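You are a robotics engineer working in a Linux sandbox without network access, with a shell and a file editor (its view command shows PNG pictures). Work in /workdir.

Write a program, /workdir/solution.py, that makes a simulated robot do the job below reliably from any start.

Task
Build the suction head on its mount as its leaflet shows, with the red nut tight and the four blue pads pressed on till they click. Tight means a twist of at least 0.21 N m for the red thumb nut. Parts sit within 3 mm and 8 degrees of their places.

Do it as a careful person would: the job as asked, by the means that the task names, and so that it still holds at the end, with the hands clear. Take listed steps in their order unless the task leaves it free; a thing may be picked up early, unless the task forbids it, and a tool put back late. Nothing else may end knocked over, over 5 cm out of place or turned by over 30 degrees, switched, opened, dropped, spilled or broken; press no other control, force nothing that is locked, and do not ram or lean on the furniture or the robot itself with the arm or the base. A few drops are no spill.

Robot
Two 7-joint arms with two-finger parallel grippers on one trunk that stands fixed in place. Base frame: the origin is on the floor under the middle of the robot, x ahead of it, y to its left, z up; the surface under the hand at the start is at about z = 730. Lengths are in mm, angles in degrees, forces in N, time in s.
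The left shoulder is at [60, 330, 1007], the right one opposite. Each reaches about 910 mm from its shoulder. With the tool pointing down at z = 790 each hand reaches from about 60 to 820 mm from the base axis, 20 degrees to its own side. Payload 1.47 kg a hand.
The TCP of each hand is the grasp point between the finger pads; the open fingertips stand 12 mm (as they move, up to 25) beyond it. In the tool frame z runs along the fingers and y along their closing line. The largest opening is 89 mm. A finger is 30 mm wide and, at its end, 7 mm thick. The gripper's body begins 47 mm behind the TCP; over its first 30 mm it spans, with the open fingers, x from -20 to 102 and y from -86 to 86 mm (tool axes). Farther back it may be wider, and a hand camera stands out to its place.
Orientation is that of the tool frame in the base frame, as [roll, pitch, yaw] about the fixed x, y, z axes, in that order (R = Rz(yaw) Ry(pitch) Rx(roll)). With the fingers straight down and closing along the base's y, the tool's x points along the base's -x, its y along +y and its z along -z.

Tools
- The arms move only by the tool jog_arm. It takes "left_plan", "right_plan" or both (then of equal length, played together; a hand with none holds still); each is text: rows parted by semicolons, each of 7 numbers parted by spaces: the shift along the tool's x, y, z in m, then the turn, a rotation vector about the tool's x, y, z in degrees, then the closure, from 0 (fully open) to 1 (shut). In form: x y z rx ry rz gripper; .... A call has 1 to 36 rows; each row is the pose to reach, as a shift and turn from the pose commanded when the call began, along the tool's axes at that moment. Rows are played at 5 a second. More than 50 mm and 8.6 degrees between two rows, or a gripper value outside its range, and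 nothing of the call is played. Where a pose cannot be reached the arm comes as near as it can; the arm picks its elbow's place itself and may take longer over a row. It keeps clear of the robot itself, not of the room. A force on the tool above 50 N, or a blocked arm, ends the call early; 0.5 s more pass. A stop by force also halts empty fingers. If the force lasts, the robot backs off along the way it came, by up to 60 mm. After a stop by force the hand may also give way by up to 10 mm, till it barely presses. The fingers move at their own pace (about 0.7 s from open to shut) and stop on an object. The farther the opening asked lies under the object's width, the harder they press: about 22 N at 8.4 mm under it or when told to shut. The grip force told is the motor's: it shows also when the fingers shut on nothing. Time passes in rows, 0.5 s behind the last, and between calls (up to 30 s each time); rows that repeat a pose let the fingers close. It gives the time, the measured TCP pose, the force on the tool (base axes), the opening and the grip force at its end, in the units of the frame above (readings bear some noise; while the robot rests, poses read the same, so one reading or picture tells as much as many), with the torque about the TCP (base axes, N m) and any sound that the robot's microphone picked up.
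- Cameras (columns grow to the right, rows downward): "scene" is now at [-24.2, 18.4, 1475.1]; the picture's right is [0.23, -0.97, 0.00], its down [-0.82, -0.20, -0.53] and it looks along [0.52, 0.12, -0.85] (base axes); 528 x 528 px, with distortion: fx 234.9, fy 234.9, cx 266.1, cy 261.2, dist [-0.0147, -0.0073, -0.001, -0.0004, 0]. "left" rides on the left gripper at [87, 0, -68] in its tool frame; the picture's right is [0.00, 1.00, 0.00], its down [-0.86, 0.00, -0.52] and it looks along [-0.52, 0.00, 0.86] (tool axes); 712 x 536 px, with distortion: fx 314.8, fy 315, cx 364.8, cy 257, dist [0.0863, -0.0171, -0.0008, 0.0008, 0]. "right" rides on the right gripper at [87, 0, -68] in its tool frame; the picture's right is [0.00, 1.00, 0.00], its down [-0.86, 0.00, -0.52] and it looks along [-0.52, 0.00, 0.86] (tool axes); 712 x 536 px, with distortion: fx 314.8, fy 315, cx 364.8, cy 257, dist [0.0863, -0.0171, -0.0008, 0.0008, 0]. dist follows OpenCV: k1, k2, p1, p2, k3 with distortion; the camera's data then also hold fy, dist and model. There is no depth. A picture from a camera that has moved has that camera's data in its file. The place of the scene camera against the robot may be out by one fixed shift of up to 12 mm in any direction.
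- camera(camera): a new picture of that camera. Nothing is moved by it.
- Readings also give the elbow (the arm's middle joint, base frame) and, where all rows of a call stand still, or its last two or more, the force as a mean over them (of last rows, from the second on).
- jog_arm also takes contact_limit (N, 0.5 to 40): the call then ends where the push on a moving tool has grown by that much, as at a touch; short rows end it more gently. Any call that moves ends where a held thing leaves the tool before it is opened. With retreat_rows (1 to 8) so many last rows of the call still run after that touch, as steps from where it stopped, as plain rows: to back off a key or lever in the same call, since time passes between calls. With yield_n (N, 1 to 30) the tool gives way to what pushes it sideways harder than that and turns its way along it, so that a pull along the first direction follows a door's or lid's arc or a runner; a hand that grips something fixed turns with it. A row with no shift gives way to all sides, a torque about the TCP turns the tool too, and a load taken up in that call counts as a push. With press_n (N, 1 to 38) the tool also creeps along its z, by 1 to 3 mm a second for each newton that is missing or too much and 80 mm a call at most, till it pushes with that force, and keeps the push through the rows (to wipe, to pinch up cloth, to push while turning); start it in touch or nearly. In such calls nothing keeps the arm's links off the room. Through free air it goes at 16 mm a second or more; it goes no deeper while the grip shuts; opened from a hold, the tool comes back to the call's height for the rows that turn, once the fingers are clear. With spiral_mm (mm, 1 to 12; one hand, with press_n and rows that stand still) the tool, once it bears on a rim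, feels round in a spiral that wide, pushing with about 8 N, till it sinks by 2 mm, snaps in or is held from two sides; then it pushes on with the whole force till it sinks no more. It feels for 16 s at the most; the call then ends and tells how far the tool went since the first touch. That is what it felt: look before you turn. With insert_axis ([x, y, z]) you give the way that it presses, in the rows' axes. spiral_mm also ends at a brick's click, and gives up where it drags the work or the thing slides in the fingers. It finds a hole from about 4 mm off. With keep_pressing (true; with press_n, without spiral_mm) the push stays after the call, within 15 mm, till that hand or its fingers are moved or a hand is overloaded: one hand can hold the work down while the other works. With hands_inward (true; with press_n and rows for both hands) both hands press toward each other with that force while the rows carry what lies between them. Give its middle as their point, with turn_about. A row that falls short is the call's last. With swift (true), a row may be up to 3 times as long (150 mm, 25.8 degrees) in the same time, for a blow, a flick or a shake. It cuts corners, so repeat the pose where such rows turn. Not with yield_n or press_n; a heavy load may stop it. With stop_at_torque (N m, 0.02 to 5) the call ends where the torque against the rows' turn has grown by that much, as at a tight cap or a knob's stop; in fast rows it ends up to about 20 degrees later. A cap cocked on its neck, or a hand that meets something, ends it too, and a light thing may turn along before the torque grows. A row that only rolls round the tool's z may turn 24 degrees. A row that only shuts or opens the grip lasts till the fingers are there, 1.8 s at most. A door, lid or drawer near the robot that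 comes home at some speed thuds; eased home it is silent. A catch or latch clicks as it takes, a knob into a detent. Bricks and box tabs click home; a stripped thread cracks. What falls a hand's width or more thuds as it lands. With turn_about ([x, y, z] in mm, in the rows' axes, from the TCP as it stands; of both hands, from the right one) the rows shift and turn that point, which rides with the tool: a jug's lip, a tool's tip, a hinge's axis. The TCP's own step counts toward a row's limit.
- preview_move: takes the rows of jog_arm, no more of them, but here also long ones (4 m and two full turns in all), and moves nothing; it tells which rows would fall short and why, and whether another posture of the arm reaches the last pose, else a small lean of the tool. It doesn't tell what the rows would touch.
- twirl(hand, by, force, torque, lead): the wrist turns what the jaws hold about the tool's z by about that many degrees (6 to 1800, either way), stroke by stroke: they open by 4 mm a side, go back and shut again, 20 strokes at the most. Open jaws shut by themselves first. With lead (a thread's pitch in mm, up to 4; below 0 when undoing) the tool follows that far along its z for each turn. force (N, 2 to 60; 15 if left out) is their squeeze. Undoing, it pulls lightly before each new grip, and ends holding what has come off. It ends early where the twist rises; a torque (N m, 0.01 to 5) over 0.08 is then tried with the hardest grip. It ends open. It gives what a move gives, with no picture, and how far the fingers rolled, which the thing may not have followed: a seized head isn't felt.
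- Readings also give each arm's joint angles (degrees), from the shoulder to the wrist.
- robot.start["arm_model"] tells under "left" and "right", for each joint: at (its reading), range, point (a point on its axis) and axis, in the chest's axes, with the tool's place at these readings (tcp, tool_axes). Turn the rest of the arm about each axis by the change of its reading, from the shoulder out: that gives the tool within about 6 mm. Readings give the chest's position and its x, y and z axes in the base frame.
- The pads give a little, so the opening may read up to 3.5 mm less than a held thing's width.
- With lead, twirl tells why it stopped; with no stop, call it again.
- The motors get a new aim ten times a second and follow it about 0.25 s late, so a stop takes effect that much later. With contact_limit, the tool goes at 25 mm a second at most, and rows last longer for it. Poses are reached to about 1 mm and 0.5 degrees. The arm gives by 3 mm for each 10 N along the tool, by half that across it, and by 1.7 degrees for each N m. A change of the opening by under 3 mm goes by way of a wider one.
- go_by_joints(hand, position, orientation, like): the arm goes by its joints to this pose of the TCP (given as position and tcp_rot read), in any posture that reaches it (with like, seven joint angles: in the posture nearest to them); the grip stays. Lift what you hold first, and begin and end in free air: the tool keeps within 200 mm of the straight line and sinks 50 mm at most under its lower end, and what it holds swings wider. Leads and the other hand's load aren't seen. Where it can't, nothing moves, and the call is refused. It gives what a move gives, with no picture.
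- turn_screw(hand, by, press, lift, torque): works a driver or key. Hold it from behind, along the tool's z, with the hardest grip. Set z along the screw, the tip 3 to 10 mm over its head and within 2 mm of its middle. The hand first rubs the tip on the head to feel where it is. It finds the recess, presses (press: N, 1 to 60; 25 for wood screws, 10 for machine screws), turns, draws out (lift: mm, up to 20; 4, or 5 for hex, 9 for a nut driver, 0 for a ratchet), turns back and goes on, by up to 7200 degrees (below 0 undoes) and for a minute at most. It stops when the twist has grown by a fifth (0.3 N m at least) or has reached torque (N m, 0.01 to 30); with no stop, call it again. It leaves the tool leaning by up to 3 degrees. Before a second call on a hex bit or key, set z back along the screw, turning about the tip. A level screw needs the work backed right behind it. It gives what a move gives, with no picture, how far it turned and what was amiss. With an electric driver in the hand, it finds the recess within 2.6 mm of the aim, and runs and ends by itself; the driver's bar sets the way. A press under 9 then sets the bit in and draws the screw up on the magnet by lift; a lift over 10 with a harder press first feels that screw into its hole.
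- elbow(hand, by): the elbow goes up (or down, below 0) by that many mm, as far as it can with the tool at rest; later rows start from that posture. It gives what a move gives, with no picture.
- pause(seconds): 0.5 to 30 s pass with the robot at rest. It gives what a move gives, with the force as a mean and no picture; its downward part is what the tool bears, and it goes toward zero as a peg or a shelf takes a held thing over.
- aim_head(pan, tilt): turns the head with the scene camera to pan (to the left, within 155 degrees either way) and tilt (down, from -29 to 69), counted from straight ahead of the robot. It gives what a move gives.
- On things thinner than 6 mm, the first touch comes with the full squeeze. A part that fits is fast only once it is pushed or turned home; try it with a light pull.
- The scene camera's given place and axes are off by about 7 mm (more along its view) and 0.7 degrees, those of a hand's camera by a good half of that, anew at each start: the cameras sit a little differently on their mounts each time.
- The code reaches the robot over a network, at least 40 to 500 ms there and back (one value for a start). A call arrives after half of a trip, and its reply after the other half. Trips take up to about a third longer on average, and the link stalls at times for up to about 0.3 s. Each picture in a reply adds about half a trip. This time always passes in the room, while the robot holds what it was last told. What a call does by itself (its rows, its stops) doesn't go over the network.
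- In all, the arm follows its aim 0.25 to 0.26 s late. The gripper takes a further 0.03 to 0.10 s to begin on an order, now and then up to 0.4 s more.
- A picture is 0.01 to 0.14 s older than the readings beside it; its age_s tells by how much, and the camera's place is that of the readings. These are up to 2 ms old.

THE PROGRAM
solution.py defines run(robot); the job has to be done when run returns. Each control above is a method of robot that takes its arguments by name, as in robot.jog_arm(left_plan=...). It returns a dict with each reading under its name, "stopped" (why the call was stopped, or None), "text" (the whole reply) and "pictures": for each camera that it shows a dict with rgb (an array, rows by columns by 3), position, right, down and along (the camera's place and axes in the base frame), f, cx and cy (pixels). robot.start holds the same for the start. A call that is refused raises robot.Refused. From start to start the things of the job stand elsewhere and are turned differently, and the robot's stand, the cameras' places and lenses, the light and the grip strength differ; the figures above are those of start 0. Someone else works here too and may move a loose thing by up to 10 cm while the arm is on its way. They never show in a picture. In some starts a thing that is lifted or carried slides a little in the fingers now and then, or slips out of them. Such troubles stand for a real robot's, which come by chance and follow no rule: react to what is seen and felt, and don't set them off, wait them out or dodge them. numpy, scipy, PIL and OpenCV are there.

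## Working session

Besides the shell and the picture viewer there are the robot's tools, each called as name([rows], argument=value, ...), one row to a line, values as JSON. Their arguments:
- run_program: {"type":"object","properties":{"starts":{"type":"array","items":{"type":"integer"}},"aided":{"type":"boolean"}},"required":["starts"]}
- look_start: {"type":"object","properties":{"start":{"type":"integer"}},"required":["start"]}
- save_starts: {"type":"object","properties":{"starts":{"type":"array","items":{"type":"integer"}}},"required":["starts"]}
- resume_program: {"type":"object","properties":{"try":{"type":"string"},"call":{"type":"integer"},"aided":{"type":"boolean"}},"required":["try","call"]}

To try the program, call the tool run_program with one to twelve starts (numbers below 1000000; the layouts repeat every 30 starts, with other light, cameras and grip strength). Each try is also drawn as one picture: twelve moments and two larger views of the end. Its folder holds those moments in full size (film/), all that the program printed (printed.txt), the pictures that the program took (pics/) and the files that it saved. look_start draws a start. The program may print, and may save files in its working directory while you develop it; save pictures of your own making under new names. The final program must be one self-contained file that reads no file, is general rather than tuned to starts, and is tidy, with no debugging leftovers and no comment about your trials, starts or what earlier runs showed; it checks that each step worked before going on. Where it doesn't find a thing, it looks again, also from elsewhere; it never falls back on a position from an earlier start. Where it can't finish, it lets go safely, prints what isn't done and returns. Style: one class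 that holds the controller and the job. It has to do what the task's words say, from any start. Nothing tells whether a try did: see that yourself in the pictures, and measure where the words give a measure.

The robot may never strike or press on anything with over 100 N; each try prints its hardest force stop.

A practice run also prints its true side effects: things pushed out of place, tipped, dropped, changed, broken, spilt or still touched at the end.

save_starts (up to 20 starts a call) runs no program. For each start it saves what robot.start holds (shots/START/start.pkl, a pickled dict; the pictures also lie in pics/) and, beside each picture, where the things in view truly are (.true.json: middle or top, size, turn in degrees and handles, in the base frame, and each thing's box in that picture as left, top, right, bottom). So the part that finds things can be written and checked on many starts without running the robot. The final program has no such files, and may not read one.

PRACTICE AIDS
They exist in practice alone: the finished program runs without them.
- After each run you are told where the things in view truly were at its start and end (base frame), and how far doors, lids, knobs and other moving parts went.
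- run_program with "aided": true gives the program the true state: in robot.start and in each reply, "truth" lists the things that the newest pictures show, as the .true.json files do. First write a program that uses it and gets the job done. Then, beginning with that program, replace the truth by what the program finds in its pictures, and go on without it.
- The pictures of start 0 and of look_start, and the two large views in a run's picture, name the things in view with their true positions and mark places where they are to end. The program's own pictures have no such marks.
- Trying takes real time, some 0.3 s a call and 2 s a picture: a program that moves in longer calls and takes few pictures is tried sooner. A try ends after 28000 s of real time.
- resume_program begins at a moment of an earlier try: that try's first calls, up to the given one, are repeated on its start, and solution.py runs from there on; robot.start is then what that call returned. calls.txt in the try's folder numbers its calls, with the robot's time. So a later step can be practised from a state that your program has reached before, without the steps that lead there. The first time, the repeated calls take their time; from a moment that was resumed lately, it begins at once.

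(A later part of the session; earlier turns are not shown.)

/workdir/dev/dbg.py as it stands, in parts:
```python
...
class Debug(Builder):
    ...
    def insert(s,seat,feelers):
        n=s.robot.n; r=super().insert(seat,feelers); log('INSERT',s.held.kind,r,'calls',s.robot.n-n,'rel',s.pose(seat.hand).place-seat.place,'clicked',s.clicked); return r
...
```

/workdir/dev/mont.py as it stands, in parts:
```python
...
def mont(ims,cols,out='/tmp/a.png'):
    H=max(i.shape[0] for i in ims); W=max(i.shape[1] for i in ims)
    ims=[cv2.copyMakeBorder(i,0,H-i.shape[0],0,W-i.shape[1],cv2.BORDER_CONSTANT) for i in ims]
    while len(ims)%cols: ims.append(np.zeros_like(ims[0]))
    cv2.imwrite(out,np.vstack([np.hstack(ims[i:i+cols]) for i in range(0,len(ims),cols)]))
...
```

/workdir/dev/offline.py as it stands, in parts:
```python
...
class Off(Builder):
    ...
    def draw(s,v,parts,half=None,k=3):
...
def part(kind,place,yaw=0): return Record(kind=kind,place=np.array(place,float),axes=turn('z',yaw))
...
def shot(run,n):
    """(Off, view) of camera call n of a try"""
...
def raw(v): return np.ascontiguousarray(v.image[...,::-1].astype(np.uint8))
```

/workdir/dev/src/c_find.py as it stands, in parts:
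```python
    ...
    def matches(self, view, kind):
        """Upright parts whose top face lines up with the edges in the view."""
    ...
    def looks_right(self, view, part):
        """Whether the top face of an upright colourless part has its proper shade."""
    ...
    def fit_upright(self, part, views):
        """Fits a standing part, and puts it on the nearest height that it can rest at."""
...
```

```bash
cd /workdir; grep -B3 'CONFIRM False' runs/017_start49/log.txt | cut -c1-220; ls runs/017_start49/pics | wc -l; du -sh runs; df -h . | tail -1
```

```text
22 jog r t62.5 at [532.5, 35.3, 890.6] err [-1.1  0.1  0.5] y35 t0 j7 5.6 F [0.3, 0.5, -0.1] w 27.6
23 camera right
   seen ['nut 292,122,730 1.00', 'pad 363,-89,730 1.00', 'pad 630,-61,730 0.97', 'sleeve 511,142,730 0.79']
CONFIRM False coupling [533.58  35.24 729.92] yaw -5.1 lean 0.0 s0.88 -> coupling [533.58  35.24 729.92] yaw -5.1 lean 0.0 s0.88 [([533.0, 35.0, 773.0], -66.0, 0)] 10
--
54 jog l t133.9 at [533.8, 36.4, 890.3] err [-0.2  1.   0.3] y-74 t0 j7 -36.8 F [0.3, -0.1, 0.4] w 27.9
55 camera left
   seen ['filter 656,115,730 1.00', 'nut 291,123,730 1.00', 'pad 485,-69,730 0.97', 'sleeve 511,143,730 0.82', 'seal 399,60,746 0.68']
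CONFIRM False coupling [533.97  35.4  730.  ] yaw 16.3 lean 0.0 s0.89 -> coupling [533.97  35.4  730.  ] yaw 16.3 lean 0.0 s0.89 [([533.0, 36.0, 773.0], -66.0, 0)] 10
--
103 jog r t231.9 at [474.8, 59.0, 889.4] err [ 0.7 -0.1 -0.7] y48 t0 j7 4.7 F [0.3, 1.2, -0.4] w 27.1
104 camera right
   seen ['nut 292,122,730 0.98', 'pad 631,-62,730 0.96', 'pad 363,-89,730 1.00', 'seal 387,148,746 0.62']
CONFIRM False coupling [474.08  59.12 729.99] yaw -2.3 lean 0.0 s0.96 -> coupling [474.08  59.12 729.99] yaw -2.3 lean 0.0 s0.96 [([474.0, 59.0, 773.0], -64.0, 0)] 10
--
116 jog r t260.6 at [475.6, 60.2, 890.7] err [1.5 0.4 0.6] y40 t0 j7 13.3 F [0.1, -0.2, -0.3] w 27.5
117 camera right
   seen ['nut 291,122,730 0.94', 'pad 630,-61,730 1.00', 'seal 386,148,746 0.64']
CONFIRM False coupling [474.05  59.79 730.  ] yaw 0.1 lean 0.0 s0.95 -> coupling [474.05  59.79 730.  ] yaw 0.1 lean 0.0 s0.95 [([474.0, 59.0, 773.0], -64.0, 0)] 10
202
1.7G	runs
/dev/vda        252G  3.2G   79G   4% /
```

```bash
cd /workdir; grep -v '^[0-9]' runs/017_start42/log.txt | grep -v '^   \|^CALIB\|^SURVEY' | cut -c1-170 | uniq -c -w 22 | head -80
```

```text
      1 STEP 0 coupling t 13.6
      1 CONFIRM True nut [543.03   8.48 730.03] yaw 0.0 lean 0.0 s0.45 -> nut [542.64   8.48 730.  ] yaw 0.0 lean 0.0 s0.45 [([543.0, 9.0, 737.0], 44.0, 0)] 11
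      1 HOLD nut [-0.54 -0.   28.7 ] -> [-0.7   0.41 29.48] tilt -1.7 score 0.75 mid [541.95   7.   869.77] [([543.0, 8.0, 870.0], 45.0, 1)]
      1 SETDOWN nut [ 485.22 -225.91  730.  ] yaw -29.6 lean 0.0 s-1.00
      3 CONFIRM False coupling [554.24 139.57 729.79] yaw -1.1 lean 0.0 s0.85 -> coupling [554.24 139.57 729.79] yaw -1.1 lean 0.0 s0.85 [([554.0, 140.0, 773.0], 92.0, 0)] 10
      1 CONFIRM True coupling [554.18 139.31 730.  ] yaw -0.7 lean 0.0 s0.96 -> coupling [554.48 139.48 729.99] yaw -0.7 lean 0.0 s0.96 [([554.0, 140.0, 773.0], 92.0, 0)] 11
      1 HOLD coupling [ 0.   -0.02 86.66] -> [-1.01  0.05 87.45] tilt 0.9 score 0.91 mid [493.48 -20.86 813.  ] [([494.0, -21.0, 847.0], 90.0, 1)]
      1 INSERT coupling True calls 6 rel [-0.03  0.1  -0.5 ] clicked False
      1 INSPECT -0.4 coupling [495.8  -21.85 745.67] yaw 90.0 lean 0.0 s0.62 want [494.82 -21.95 742.  ] [([495.0, -22.0, 785.0], 90.0, 0)]
      1 STEP 1 seal t 215.3
      1 CONFIRM False seal [386.82 112.8  738.  ] yaw 0.0 lean 0.0 s0.94 -> seal [386.82 112.8  738.  ] yaw 0.0 lean 0.0 s0.94 [([387.0, 114.0, 748.0], -87.0, 0)] 9
      1 CONFIRM True seal [386.62 114.73 745.8 ] yaw 0.0 lean 0.0 s0.70 -> seal [386.64 114.47 745.8 ] yaw -0.0 lean 0.0 s0.70 [([387.0, 114.0, 748.0], -87.0, 0)] 10
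      1 HOLD seal [-0.04  0.   20.55] -> [-0.29  0.37 20.05] tilt -0.0 score 0.82 mid [493.09 -22.2  871.2 ] [([494.0, -22.0, 871.0], -102.0, 1)]
      1 INSERT seal True calls 3 rel [0.31 0.   1.4 ] clicked False
      1 INSPECT -1.0 seal [495.05 -22.08 761.65] yaw 90.0 lean 0.0 s0.84 want [494.82 -21.95 761.8 ] [([495.0, -22.0, 764.0], -102.0, 0)]
      1 STEP 2 filter t 289.8
      1 CONFIRM True filter [467.44 167.85 730.  ] yaw -0.3 lean 0.0 s1.00 -> filter [467.42 167.58 730.  ] yaw 0.9 lean 0.0 s1.00 [([468.0, 168.0, 745.0], 58.0, 0)] 9
      1 HOLD filter [-0.84 -0.03 35.25] -> [-0.58  0.28 35.2 ] tilt -0.5 score 0.13 mid [495.28 -23.11 871.24] [([496.0, -23.0, 871.0], 42.0, 0)]
      1 INSERT filter True calls 2 rel [-0.26  0.07  0.64] clicked False
      1 INSPECT 0.7 filter [494.79 -22.1  767.66] yaw 90.0 lean 0.0 s0.90 want [494.82 -21.95 766.7 ] [([495.0, -22.0, 782.0], 42.0, 0)]
      1 STEP 3 sleeve t 323.8
      1 CONFIRM True sleeve [363.56  25.2  730.  ] yaw -0.0 lean 0.0 s0.94 -> sleeve [363.72  25.13 730.  ] yaw 0.0 lean 0.0 s0.94 [([364.0, 25.0, 745.0], -80.0, 0)] 8
      1 HOLD sleeve [-0.45 -0.   33.75] -> [ 0.1   0.21 33.71] tilt 0.1 score 0.60 mid [494.01 -22.35 873.09] [([494.0, -22.0, 873.0], -50.0, 1)]
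      1 INSERT sleeve True calls 3 rel [ 0.02 -0.27  0.54] clicked False
      1 INSPECT 0.7 sleeve [495.22 -22.34 767.72] yaw 90.0 lean 0.0 s0.60 want [494.82 -21.95 766.7 ] [([495.0, -22.0, 782.0], -50.0, 0)]
      1 STEP 4 seal t 355.0
      1 CONFIRM True seal [381.27 202.61 738.  ] yaw -0.0 lean 0.0 s0.90 -> seal [382.06 204.04 745.8 ] yaw 0.0 lean 0.0 s0.90 [([382.0, 204.0, 748.0], -87.0, 0)] 7
      1 HOLD seal [ 0.19  0.01 20.54] -> [-0.61  0.15 19.73] tilt -0.5 score 0.83 mid [494.16 -19.53 872.72] [([494.0, -19.0, 872.0], -43.0, 1)]
      1 INSERT seal True calls 6 rel [ 0.54 -0.32  1.82] clicked False
      1 INSPECT 0.1 seal [495.2  -22.08 797.  ] yaw 90.0 lean 0.0 s0.98 want [494.82 -21.95 796.7 ] [([495.0, -22.0, 799.0], -42.0, 0)]
      1 STEP 5 cross t 390.9
      1 CONFIRM False pad [ 586.93 -138.11  730.  ] yaw -0.0 lean 0.0 s0.85 -> pad [ 586.93 -138.11  730.  ] yaw -0.0 lean 0.0 s0.85 [([587.0, -139.0, 743.0], -25.0, 0)] 5
      1 CONFIRM True cross [ 574.17 -296.68  730.01] yaw 82.6 lean 0.0 s1.00 -> cross [ 573.72 -297.32  730.02] yaw 82.7 lean 0.0 s1.00 [([574.0, -297.0, 741.0], 83.0, 0)] 5
      1 HOLD cross [ 0.31 -0.   23.98] -> [-0.23  0.52 27.82] tilt 0.6 score 0.82 mid [492.7  -23.63 868.63] [([493.0, -23.0, 874.0], 0.0, 0)]
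      1 INSERT cross True calls 2 rel [ 1.07  0.54 -0.12] clicked False
      1 INSPECT 0.5 cross [495.59 -21.34 804.55] yaw 88.7 lean 0.0 s0.44 want [494.82 -21.95 801.7 ] [([496.0, -21.0, 813.0], 0.0, 0)]
      1 STEP 6 nut t 434.6
      1 CONFIRM True nut [ 485.28 -225.34  730.  ] yaw -0.0 lean 0.0 s0.98 -> nut [ 485.43 -226.    730.  ] yaw 0.0 lean 0.0 s0.98 [([486.0, -226.0, 737.0], 14.0, 0)] 4
      1 HOLD nut [-0.22 -0.01 28.3 ] -> [-0.68  0.56 29.37] tilt -1.8 score 0.87 mid [495.32 -22.02 868.07] [([496.0, -21.0, 869.0], 44.0, 2)]
      1 INSERT nut True calls 2 rel [-0.53 -0.11 -1.04] clicked False
      1 INSPECT -2.2 nut [494.45 -22.21 811.85] yaw 90.0 lean 0.0 s1.00 want [494.82 -21.95 813.6 ] [([495.0, -22.0, 821.0], -12.0, 0)]
      1 STEP 7 pad t 635.6
      3 CONFIRM False pad [ 509.41 -158.61  730.  ] yaw -0.0 lean 0.0 s0.99 -> pad [ 509.41 -158.61  730.  ] yaw -0.0 lean 0.0 s0.99 [([510.0, -158.0, 743.0], -111.0, 0)] 3
      1 CONFIRM True pad [ 509.23 -159.12  730.  ] yaw -0.0 lean 0.0 s1.00 -> pad [ 509.17 -158.45  730.  ] yaw -0.0 lean 0.0 s1.00 [([510.0, -158.0, 743.0], -111.0, 0)] 4
      1 HOLD pad [ 0.04  0.02 35.6 ] -> [ 0.46  0.44 37.27] tilt -0.7 score 0.69 mid [494.78 -22.54 896.03] [([495.0, -21.0, 898.0], -20.0, 0)]
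      1 INSERT pad True calls 2 rel [ 0.94 -0.67 -1.87] clicked True
      1 INSPECT 0.4 pad [495.1   32.36 813.97] yaw 91.1 lean 0.1 s0.69 want [494.57  32.85 813.6 ] [([495.0, 33.0, 827.0], -19.0, 0)]
      1 STEP 8 pad t 746.9
      5 CONFIRM False pad [ 586.84 -139.61  730.  ] yaw -0.0 lean 0.0 s0.99 -> pad [ 586.84 -139.61  730.  ] yaw -0.0 lean 0.0 s0.99 [([587.0, -139.0, 743.0], -25.0, 0)] 2
      1 CONFIRM True pad [ 586.91 -139.13  730.  ] yaw -0.0 lean 0.0 s0.96 -> pad [ 587.07 -139.4   730.  ] yaw -0.0 lean 0.0 s0.96 [([587.0, -139.0, 743.0], -25.0, 0)] 3
      1 HOLD pad [-9.7   0.09 33.61] -> [-9.88  0.87 35.15] tilt 20.5 score 0.74 mid [498.03 -21.99 897.61] [([498.0, -21.0, 900.0], -9.0, 1)]
      1 INSERT pad True calls 7 rel [-0.23  1.14 -1.38] clicked True
      1 INSPECT -0.1 pad [441.63 -20.7  814.42] yaw 90.4 lean 0.1 s0.58 want [441.5  -21.55 813.6 ] [([441.0, -21.0, 827.0], -10.0, 0)]
      1 STEP 9 pad t 889.3
     12 CONFIRM False pad [ 441.12 -175.74  730.  ] yaw -0.0 lean 0.0 s0.98 -> pad [ 441.12 -175.74  730.  ] yaw -0.0 lean 0.0 s0.98 [([441.0, -175.0, 743.0], -94.0, 0)] 1
      1 ## t1174 step9 Setback: the pad could not be picked up
      1 INSPECT None pad [495.88 -75.17 821.6 ] yaw 90.4 lean 0.1 s0.00 want [495.88 -75.17 813.6 ] [([441.0, -21.0, 827.0], -10.0, 0)]
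      1 STEP 9 pad t 1204.0
     12 CONFIRM False pad [ 441.51 -175.29  730.  ] yaw -0.0 lean 0.0 s0.99 -> pad [ 441.51 -175.29  730.  ] yaw -0.0 lean 0.0 s0.99 [([441.0, -175.0, 743.0], -94.0, 0)] 0
      1 ## t1610 step9 Setback: the pad could not be picked up
      1 STEP 9 pad t 1621.3
     12 CONFIRM False pad [ 441.33 -175.51  730.  ] yaw -0.0 lean 0.0 s0.96 -> pad [ 441.33 -175.51  730.  ] yaw -0.0 lean 0.0 s0.96 [([441.0, -175.0, 743.0], -94.0, 0)] 1
      1 ## t1969 step9 Setback: the pad could not be picked up
      1 STEP 9 pad t 1980.4
     12 CONFIRM False pad [ 441.32 -175.64  730.  ] yaw -0.0 lean 0.0 s0.99 -> pad [ 441.32 -175.64  730.  ] yaw -0.0 lean 0.0 s0.99 [([441.0, -175.0, 743.0], -94.0, 0)] 1
      1 ## t2294 step9 Setback: the pad could not be picked up
      1 INSPECT None pad [495.88 -75.17 821.6 ] yaw 90.4 lean 0.1 s0.00 want [495.88 -75.17 813.6 ] [([441.0, -21.0, 827.0], -10.0, 0)]
      1 STEP 9 pad t 2324.7
     12 CONFIRM False pad [ 441.34 -175.42  730.  ] yaw -0.0 lean 0.0 s0.99 -> pad [ 441.34 -175.42  730.  ] yaw -0.0 lean 0.0 s0.99 [([441.0, -175.0, 743.0], -94.0, 0)] 0
      1 ## t2717 step9 Setback: the pad could not be picked up
      1 INSPECT None pad [495.88 -75.17 821.6 ] yaw 90.4 lean 0.1 s0.00 want [495.88 -75.17 813.6 ] [([441.0, -21.0, 827.0], -10.0, 0)]
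      1 STEP 9 pad t 2747.9
     12 CONFIRM False pad [ 440.03 -174.56  730.  ] yaw -0.0 lean 0.0 s0.71 -> pad [ 440.03 -174.56  730.  ] yaw -0.0 lean 0.0 s0.71 [([441.0, -175.0, 743.0], -94.0, 0)] 1
      1 ## t3117 step9 Setback: the pad could not be picked up
      1 INSPECT None pad [495.88 -75.17 821.6 ] yaw 90.4 lean 0.1 s0.00 want [495.88 -75.17 813.6 ] [([441.0, -21.0, 827.0], -10.0, 0)]
      1 STEP 9 pad t 3147.2
     12 CONFIRM False pad [ 441.46 -175.37  730.  ] yaw -0.0 lean 0.0 s1.00 -> pad [ 441.46 -175.37  730.  ] yaw -0.0 lean 0.0 s1.00 [([441.0, -175.0, 743.0], -94.0, 0)] 0
      1 ## t3551 step9 Setback: the pad could not be picked up
      1 INSPECT None pad [495.88 -75.17 821.6 ] yaw 90.4 lean 0.1 s0.00 want [495.88 -75.17 813.6 ] [([441.0, -21.0, 827.0], -10.0, 0)]
      1 STEP 9 pad t 3581.0
```

```bash
cd /workdir; cat dev/mont.py; cat > /tmp/a.py <<'E'
exec(open('/workdir/dev/offline.py').read())
ims=[]
for n in (23,55,104):
    o,v=shot('017_start49',n)
    T=[t for t in v.truth if 'coupling' in t['name']][0] if isinstance(v.truth,list) else None
    print(T['centre'])
    p=part('coupling',[*T['centre'][:2],730]); print('looks',o.looks_right(v,p))
    print([ (q.place.round(1),o.looks_right(v,q)) for q in o.matches(v,'coupling')][:6])
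    o.fit_upright(p,[v]); print(p.place,p.score,p.shown)
    ims+=[raw(v)[::-1,::-1],o.draw(v,[p],89,3)]
cv2.imwrite('/tmp/m.png',np.vstack([np.hstack([ims[i],cv2.resize(ims[i+1],(536,536))]) for i in (0,2,4)]))
E
python3 /tmp/a.py
```

```text
import cv2,numpy as np,pickle,sys
def img(f):
    if f.endswith('.png'): return cv2.imread(f)
    r=pickle.load(open(f if f.endswith('.pkl') else f+'.pkl','rb'))
    return np.ascontiguousarray(list(r['pictures'].values())[0]['rgb'][:,:,::-1])
def mont(ims,cols,out='/tmp/a.png'):
    H=max(i.shape[0] for i in ims); W=max(i.shape[1] for i in ims)
    ims=[cv2.copyMakeBorder(i,0,H-i.shape[0],0,W-i.shape[1],cv2.BORDER_CONSTANT) for i in ims]
    while len(ims)%cols: ims.append(np.zeros_like(ims[0]))
    cv2.imwrite(out,np.vstack([np.hstack(ims[i:i+cols]) for i in range(0,len(ims),cols)]))
if __name__=='__main__':
    mont([img(f)[::-1,::-1] for f in sys.argv[3:]],int(sys.argv[2]),sys.argv[1])
[533.0, 35.0, 773.0]
looks True
[(array([386.1, 148.4, 730. ]), np.False_), (array([507.6, 143.9, 730. ]), np.False_), (array([536.1,  37.4, 730. ]), np.True_), (array([560.1, -72.1, 730. ]), np.False_), (array([534.6, -73.6, 730. ]), np.False_), (array([ 561.6, -169.6,  730. ]), np.True_)]
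[533.57  35.45 729.99] 0.9375 1.0
[533.0, 36.0, 773.0]
looks True
[(array([507.7, 151.1, 730. ]), np.False_), (array([398.2,  59.6, 730. ]), np.False_), (array([660.7, 115.1, 730. ]), np.False_), (array([534.7,  31.1, 730. ]), np.True_), (array([513.7, 128.6, 730. ]), np.False_), (array([537.7, -60.4, 730. ]), np.False_)]
[533.57  35.64 730.  ] 0.9135802469135802 1.0
[474.0, 59.0, 773.0]
looks True
[(array([386. , 149.3, 730. ]), np.False_), (array([510.5, 143.3, 730. ]), np.False_), (array([477.5,  62.3, 730. ]), np.True_), (array([398. ,  57.8, 730. ]), np.False_), (array([530. , -68.2, 730. ]), np.False_), (array([284. , 128.3, 730. ]), np.True_)]
[474.44  59.44 729.99] 0.8888888888888888 1.0
```

View /tmp/m.png

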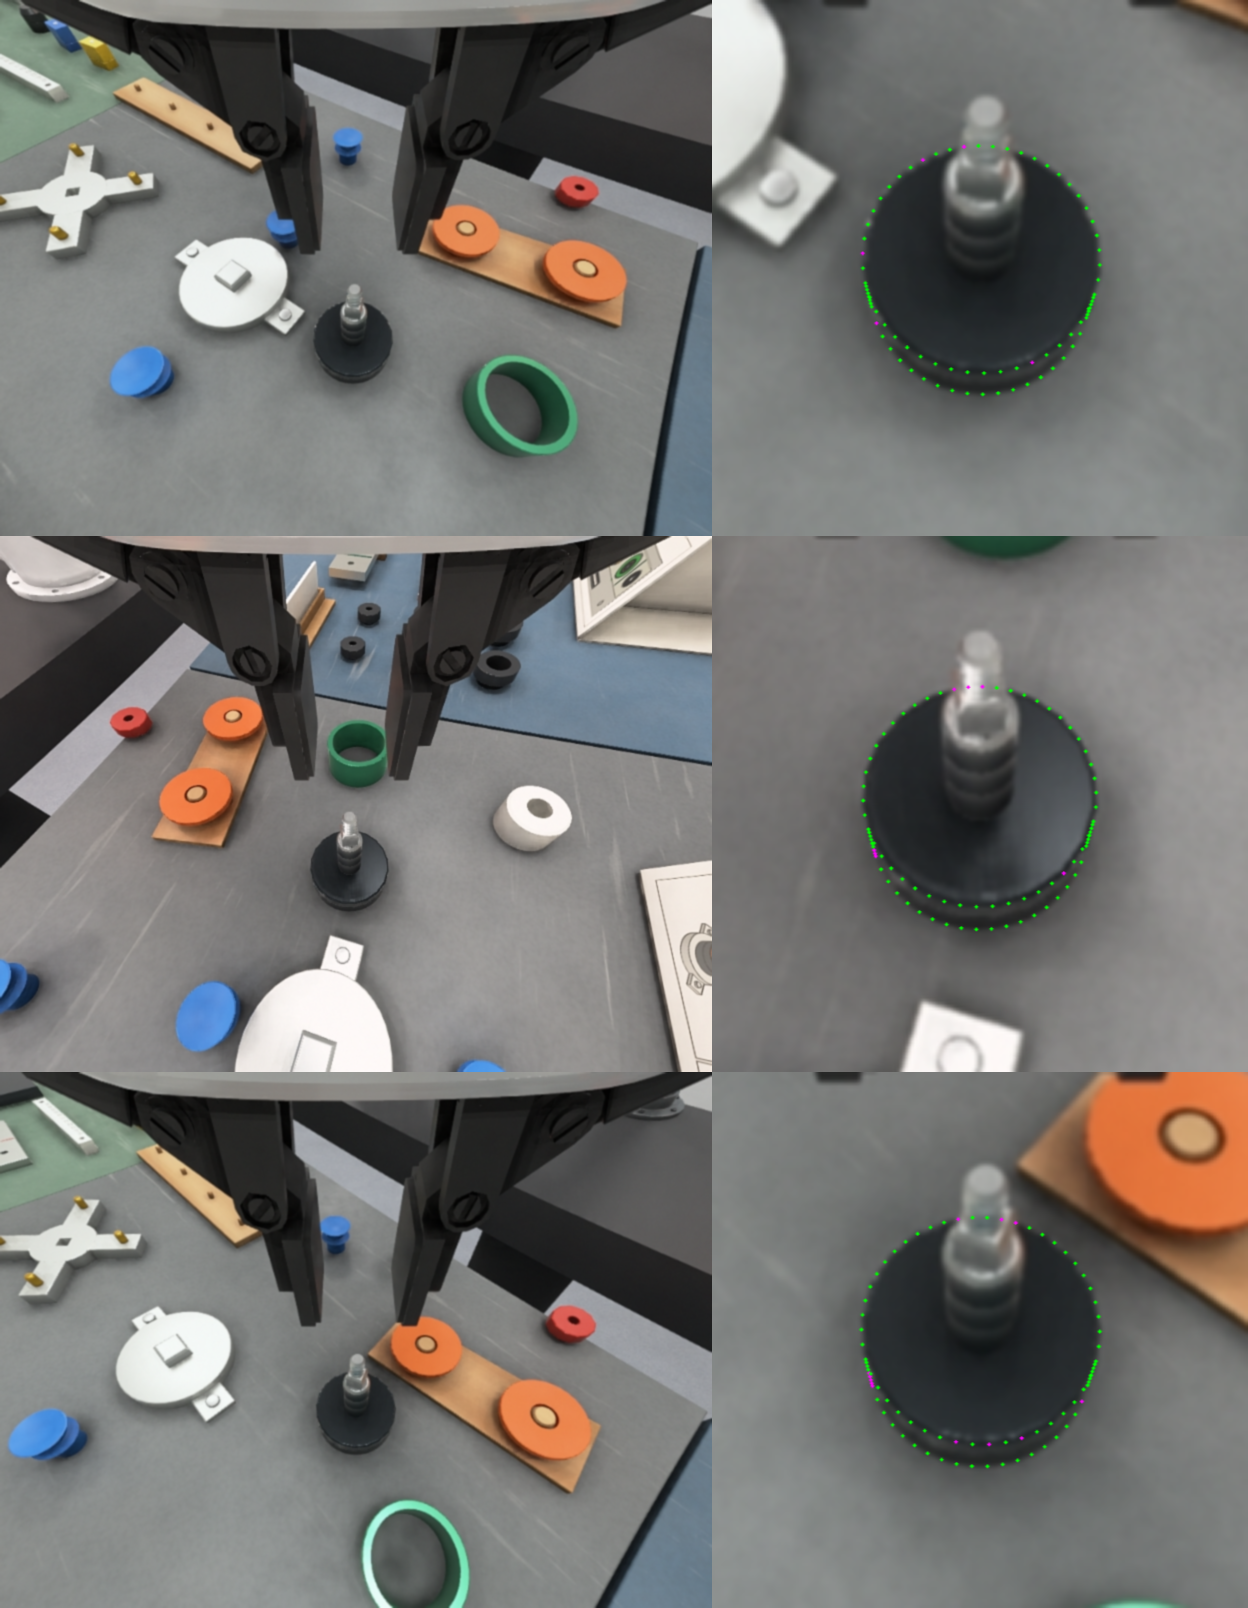

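```bash
cd /workdir; for d in runs/*; do echo -n "$(basename $d):$(ls $d/v*.pkl 2>/dev/null | wc -l) "; done; echo; ls shots | wc -l; cat > /tmp/a.py <<'E'
exec(open('/workdir/dev/offline.py').read())
import os
ims=[]
d='/workdir/runs/017_start42'
ns=sorted(int(os.path.basename(f)[1:-4]) for f in glob.glob(d+'/v*.pkl'))
print(ns[:130])
for n in ns[:120:5]:
    o,v=shot('017_start42',n)
    im=cv2.resize(raw(v)[::-1,::-1],(356,268)); cv2.putText(im,f'{n} {v.hand} {v.image.mean():.0f} {np.median(v.image):.0f}',(5,20),0,.6,(0,255,255),2); ims.append(im)
mont(ims,4,'/tmp/m.png')
E
python3 /tmp/a.py
```

```text
002_start1:0 004_start0:0 005_start0:0 006_start0:0 007_start0:0 008_start0:0 009_start0:0 010_start0:0 011_start0:0 012_start0:0 013_start30:0 013_start31:0 013_start32:0 013_start33:0 013_start34:0 013_start35:0 013_start36:0 013_start37:0 013_start38:0 013_start39:0 013_start40:0 013_start41:0 014_start0:0 015_start0:2 016_start0:3 017_start42:1695 017_start44:53 017_start49:98 017_start65:965 
30
[2, 3, 5, 6, 8, 9, 12, 14, 16, 18, 20, 23, 33, 43, 45, 47, 49, 51, 54, 57, 58, 60, 61, 63, 64, 67, 70, 71, 73, 74, 76, 77, 80, 83, 84, 86, 87, 89, 90, 93, 101, 112, 114, 117, 118, 120, 121, 123, 124, 126, 127, 129, 130, 132, 133, 136, 145, 153, 155, 167, 174, 176, 185, 193, 195, 204, 215, 218, 220, 230, 237, 239, 247, 268, 271, 272, 274, 275, 277, 278, 281, 284, 285, 287, 288, 290, 291, 294, 297, 298, 300, 301, 303, 304, 307, 310, 311, 313, 314, 316, 317, 320, 329, 337, 339, 341, 343, 346, 347, 349, 350, 352, 353, 356, 359, 360, 362, 363, 365, 366, 368, 369, 371, 372, 374, 375, 378, 381, 382, 384]
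```

View /tmp/m.png

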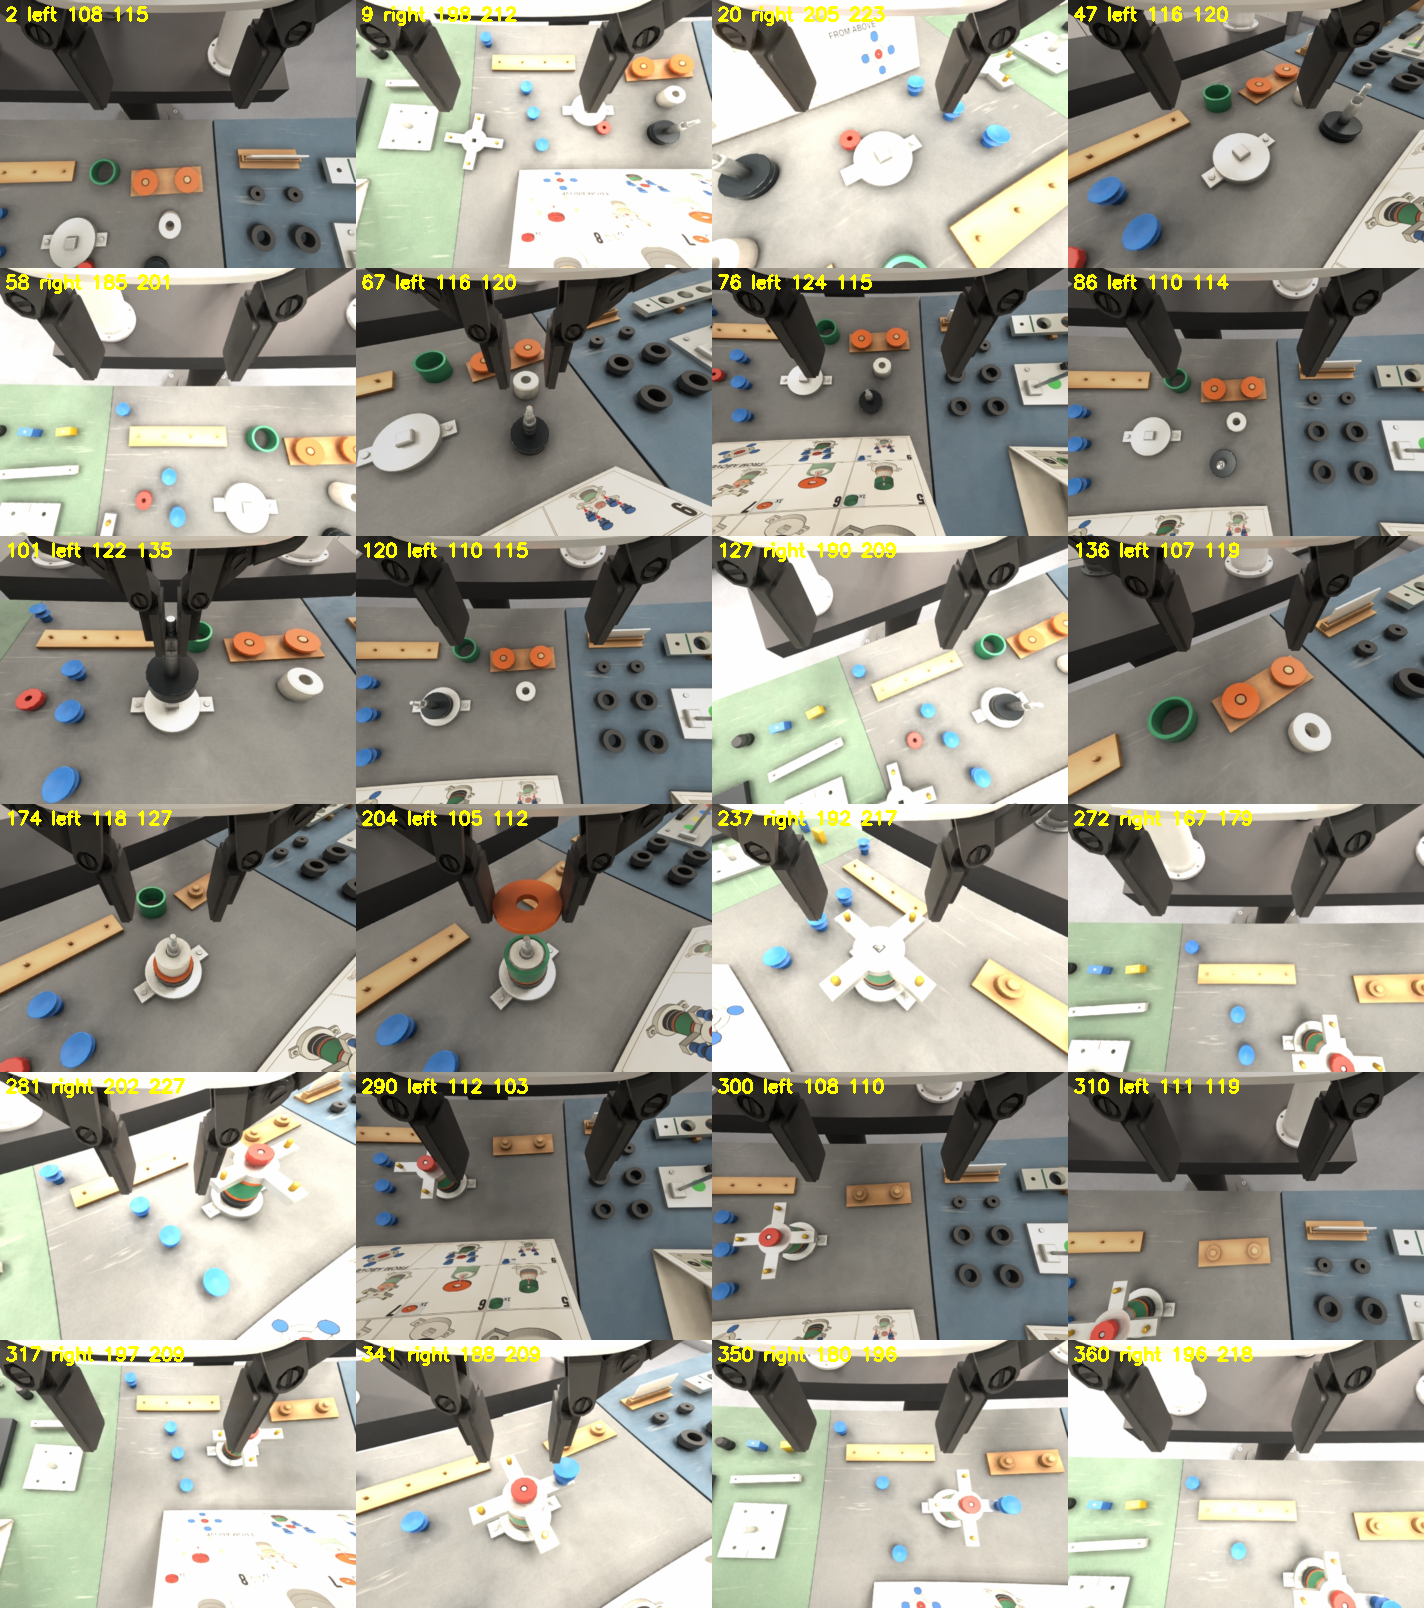

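save_starts(starts=[100,101,102,103,104,105,106,107,108,109,110,111,112,113,114,115,116,117,118,119])

```text
shots/100: start.pkl, pics/000_scene.true.json, pics/000_right.true.json, pics/000_left.true.json
shots/101: start.pkl, pics/000_scene.true.json, pics/000_right.true.json, pics/000_left.true.json
shots/102: start.pkl, pics/000_scene.true.json, pics/000_right.true.json, pics/000_left.true.json
shots/103: start.pkl, pics/000_scene.true.json, pics/000_right.true.json, pics/000_left.true.json
shots/104: start.pkl, pics/000_scene.true.json, pics/000_right.true.json, pics/000_left.true.json
shots/105: start.pkl, pics/000_scene.true.json, pics/000_right.true.json, pics/000_left.true.json
shots/106: start.pkl, pics/000_scene.true.json, pics/000_right.true.json, pics/000_left.true.json
shots/107: start.pkl, pics/000_scene.true.json, pics/000_right.true.json, pics/000_left.true.json
shots/108: start.pkl, pics/000_scene.true.json, pics/000_right.true.json, pics/000_left.true.json
shots/109: start.pkl, pics/000_scene.true.json, pics/000_right.true.json, pics/000_left.true.json
shots/110: start.pkl, pics/000_scene.true.json, pics/000_right.true.json, pics/000_left.true.json
shots/111: start.pkl, pics/000_scene.true.json, pics/000_right.true.json, pics/000_left.true.json
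shots/112: start.pkl, pics/000_scene.true.json, pics/000_right.true.json, pics/000_left.true.json
shots/113: start.pkl, pics/000_scene.true.json, pics/000_right.true.json, pics/000_left.true.json
shots/114: start.pkl, pics/000_scene.true.json, pics/000_right.true.json, pics/000_left.true.json
shots/115: start.pkl, pics/000_scene.true.json, pics/000_right.true.json, pics/000_left.true.json
shots/116: start.pkl, pics/000_scene.true.json, pics/000_right.true.json, pics/000_left.true.json
shots/117: start.pkl, pics/000_scene.true.json, pics/000_right.true.json, pics/000_left.true.json
shots/118: start.pkl, pics/000_scene.true.json, pics/000_right.true.json, pics/000_left.true.json
shots/119: start.pkl, pics/000_scene.true.json, pics/000_right.true.json, pics/000_left.true.json
```

save_starts(starts=[120,121,122,123,124,125,126,127,128,129,130,131,132,133,134,135,136,137,138,139])

```text
shots/120: start.pkl, pics/000_scene.true.json, pics/000_right.true.json, pics/000_left.true.json
shots/121: start.pkl, pics/000_scene.true.json, pics/000_right.true.json, pics/000_left.true.json
shots/122: start.pkl, pics/000_scene.true.json, pics/000_right.true.json, pics/000_left.true.json
shots/123: start.pkl, pics/000_scene.true.json, pics/000_right.true.json, pics/000_left.true.json
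shots/124: start.pkl, pics/000_scene.true.json, pics/000_right.true.json, pics/000_left.true.json
shots/125: start.pkl, pics/000_scene.true.json, pics/000_right.true.json, pics/000_left.true.json
shots/126: start.pkl, pics/000_scene.true.json, pics/000_right.true.json, pics/000_left.true.json
shots/127: start.pkl, pics/000_scene.true.json, pics/000_right.true.json, pics/000_left.true.json
shots/128: start.pkl, pics/000_scene.true.json, pics/000_right.true.json, pics/000_left.true.json
shots/129: start.pkl, pics/000_scene.true.json, pics/000_right.true.json, pics/000_left.true.json
shots/130: start.pkl, pics/000_scene.true.json, pics/000_right.true.json, pics/000_left.true.json
shots/131: start.pkl, pics/000_scene.true.json, pics/000_right.true.json, pics/000_left.true.json
shots/132: start.pkl, pics/000_scene.true.json, pics/000_right.true.json, pics/000_left.true.json
shots/133: start.pkl, pics/000_scene.true.json, pics/000_right.true.json, pics/000_left.true.json
shots/134: start.pkl, pics/000_scene.true.json, pics/000_right.true.json, pics/000_left.true.json
shots/135: start.pkl, pics/000_scene.true.json, pics/000_right.true.json, pics/000_left.true.json
shots/136: start.pkl, pics/000_scene.true.json, pics/000_right.true.json, pics/000_left.true.json
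shots/137: start.pkl, pics/000_scene.true.json, pics/000_right.true.json, pics/000_left.true.json
shots/138: start.pkl, pics/000_scene.true.json, pics/000_right.true.json, pics/000_left.true.json
shots/139: start.pkl, pics/000_scene.true.json, pics/000_right.true.json, pics/000_left.true.json
```

save_starts(starts=[140,141,142,143,144,145,146,147,148,149,150,151,152,153,154,155,156,157,158,159])

```text
shots/140: start.pkl, pics/000_scene.true.json, pics/000_right.true.json, pics/000_left.true.json
shots/141: start.pkl, pics/000_scene.true.json, pics/000_right.true.json, pics/000_left.true.json
shots/142: start.pkl, pics/000_scene.true.json, pics/000_right.true.json, pics/000_left.true.json
shots/143: start.pkl, pics/000_scene.true.json, pics/000_right.true.json, pics/000_left.true.json
shots/144: start.pkl, pics/000_scene.true.json, pics/000_right.true.json, pics/000_left.true.json
shots/145: start.pkl, pics/000_scene.true.json, pics/000_right.true.json, pics/000_left.true.json
shots/146: start.pkl, pics/000_scene.true.json, pics/000_right.true.json, pics/000_left.true.json
shots/147: start.pkl, pics/000_scene.true.json, pics/000_right.true.json, pics/000_left.true.json
shots/148: start.pkl, pics/000_scene.true.json, pics/000_right.true.json, pics/000_left.true.json
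shots/149: start.pkl, pics/000_scene.true.json, pics/000_right.true.json, pics/000_left.true.json
shots/150: start.pkl, pics/000_scene.true.json, pics/000_right.true.json, pics/000_left.true.json
shots/151: start.pkl, pics/000_scene.true.json, pics/000_right.true.json, pics/000_left.true.json
shots/152: start.pkl, pics/000_scene.true.json, pics/000_right.true.json, pics/000_left.true.json
shots/153: start.pkl, pics/000_scene.true.json, pics/000_right.true.json, pics/000_left.true.json
shots/154: start.pkl, pics/000_scene.true.json, pics/000_right.true.json, pics/000_left.true.json
shots/155: start.pkl, pics/000_scene.true.json, pics/000_right.true.json, pics/000_left.true.json
shots/156: start.pkl, pics/000_scene.true.json, pics/000_right.true.json, pics/000_left.true.json
shots/157: start.pkl, pics/000_scene.true.json, pics/000_right.true.json, pics/000_left.true.json
shots/158: start.pkl, pics/000_scene.true.json, pics/000_right.true.json, pics/000_left.true.json
shots/159: start.pkl, pics/000_scene.true.json, pics/000_right.true.json, pics/000_left.true.json
```

```bash
cd /workdir; cat > /tmp/a.py <<'E'
import cv2,glob,numpy as np,sys
sys.path.insert(0,'/workdir/dev')
from mont import mont
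R=[]
for f in glob.glob('/workdir/shots/*/pics/000_left.png')+glob.glob('/workdir/shots/*/pics/000_right.png'):
    im=cv2.imread(f); g=im.astype(np.float32)
    noise=np.median(np.abs(g-cv2.GaussianBlur(g,(0,0),1.2)))
    R.append((im.mean(),np.median(im),(im.min(2)>=250).mean(),noise,f))
R.sort()
print(np.percentile([r[0] for r in R],[0,2,5,10,25,50,75,90,95,98,100]).round())
print(np.percentile([r[3] for r in R],[0,2,5,10,25,50,75,90,95,98,100]).round(1))
ims=[]
for r in R[:6]+sorted(R,key=lambda r:r[3])[-4:]+R[-14:]:
    im=cv2.resize(cv2.imread(r[4])[::-1,::-1],(356,268),interpolation=cv2.INTER_AREA); cv2.putText(im,f"{r[4].split('/')[3]} {r[4][-9:-4]} {r[0]:.0f} n{r[3]:.1f}",(5,20),0,.6,(0,200,255),2); ims.append(im)
mont(ims,4,'/tmp/m.png')
E
python3 /tmp/a.py
```

```text
[ 76. 104. 109. 114. 121. 127. 135. 141. 145. 148. 163.]
[0.6 0.7 0.7 0.7 0.7 0.8 0.8 0.9 0.9 1.  1.1]
```

View /tmp/m.png

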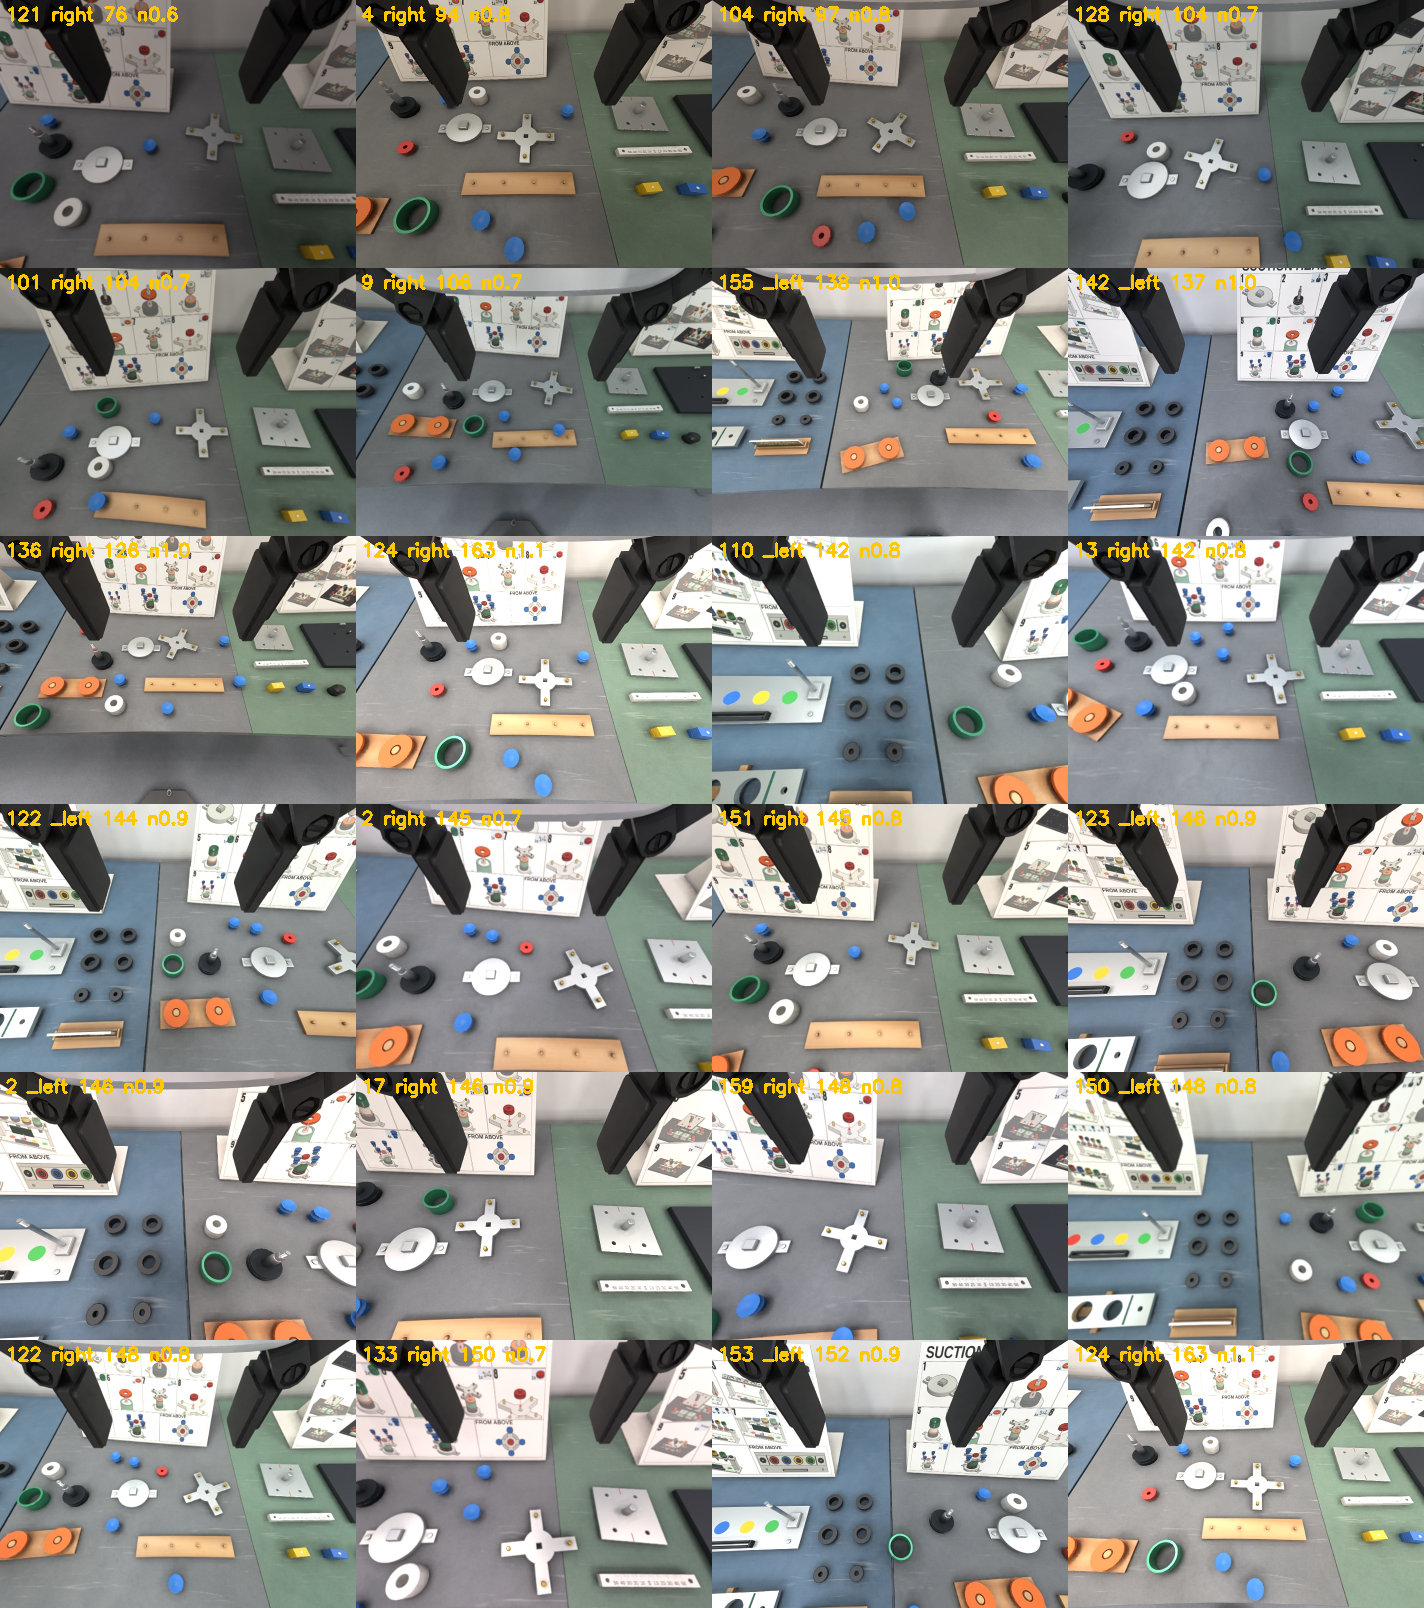

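```bash
cd /workdir; cat > /tmp/a.py <<'E'
import cv2,glob,numpy as np,sys,os
sys.path.insert(0,'/workdir/dev')
from mont import mont
for d in sorted(glob.glob('/workdir/runs/01[37]*')):
    for h in ('left','right'):
        fs=sorted(glob.glob(d+f'/pics/*_{h}.png'),key=lambda f:int(os.path.basename(f).split('_')[0]))[:14]
        print(os.path.basename(d),h,[int(cv2.imread(f).mean()) for f in fs])
ims=[cv2.imread(f'/workdir/runs/017_start42/pics/000_{h}.png')[::-1,::-1] for h in ('left','right')]
mont(ims,2,'/tmp/m.png')
E
python3 /tmp/a.py; cat runs/017_start42/pics/000_right.json
```

```text
013_start30 left [130, 125, 139]
013_start30 right [140, 108, 146]
013_start31 left [144, 115, 133]
013_start31 right [121, 101, 118]
013_start32 left [125, 112, 117]
013_start32 right [107, 107, 117]
013_start33 left [146, 139, 139]
013_start33 right [144, 117, 133]
013_start34 left [110, 108, 121]
013_start34 right [115, 112, 126]
013_start35 left [118, 118, 127]
013_start35 right [118, 100, 113]
013_start36 left [117, 114, 121]
013_start36 right [124, 116, 115]
013_start37 left [113, 104, 116]
013_start37 right [112, 89, 109]
013_start38 left [143, 132, 138]
013_start38 right [150, 117, 132]
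013_start39 left [126, 111, 118]
013_start39 right [121, 125, 129]
013_start40 left [128, 104, 122]
013_start40 right [137, 120, 122]
013_start41 left [120, 112, 118]
013_start41 right [133, 112, 128]
017_start42 left [128, 107, 109, 116, 123, 131, 115, 119, 117, 106, 115, 105, 118, 116]
017_start42 right [198, 174, 190, 197, 203, 199, 193, 204, 204, 197, 193, 184, 193, 181]
017_start44 left [124, 135, 130, 127, 131, 130, 124, 131, 132, 114, 131, 130, 126, 113]
017_start44 right [126, 126, 133, 107, 128, 117, 121]
017_start49 left [127, 119, 118, 105, 125, 124, 108, 139, 130, 121, 129, 122, 124, 125]
017_start49 right [129, 124, 130, 119, 137, 129, 127, 146, 128, 112, 124, 117, 119, 123]
017_start65 left [122, 113, 109, 102, 124, 115, 105, 116, 113, 111, 121, 109, 117, 106]
017_start65 right [109, 123, 119, 116, 106, 111, 110, 107, 118, 122, 128, 127, 113, 124]
{"position": [348.0, -158.9, 1080.4], "right": [-0.0002, 1.0, -0.001], "down": [0.8565, 0.0007, 0.5162], "along": [0.5162, -0.0009, -0.8565], "f": 314.8, "cx": 364.8, "cy": 257.0, "fy": 315.0, "dist": [0.0863, -0.0171, -0.0008, 0.0008, 0], "model": "radial", "age_s": 0.024}
```

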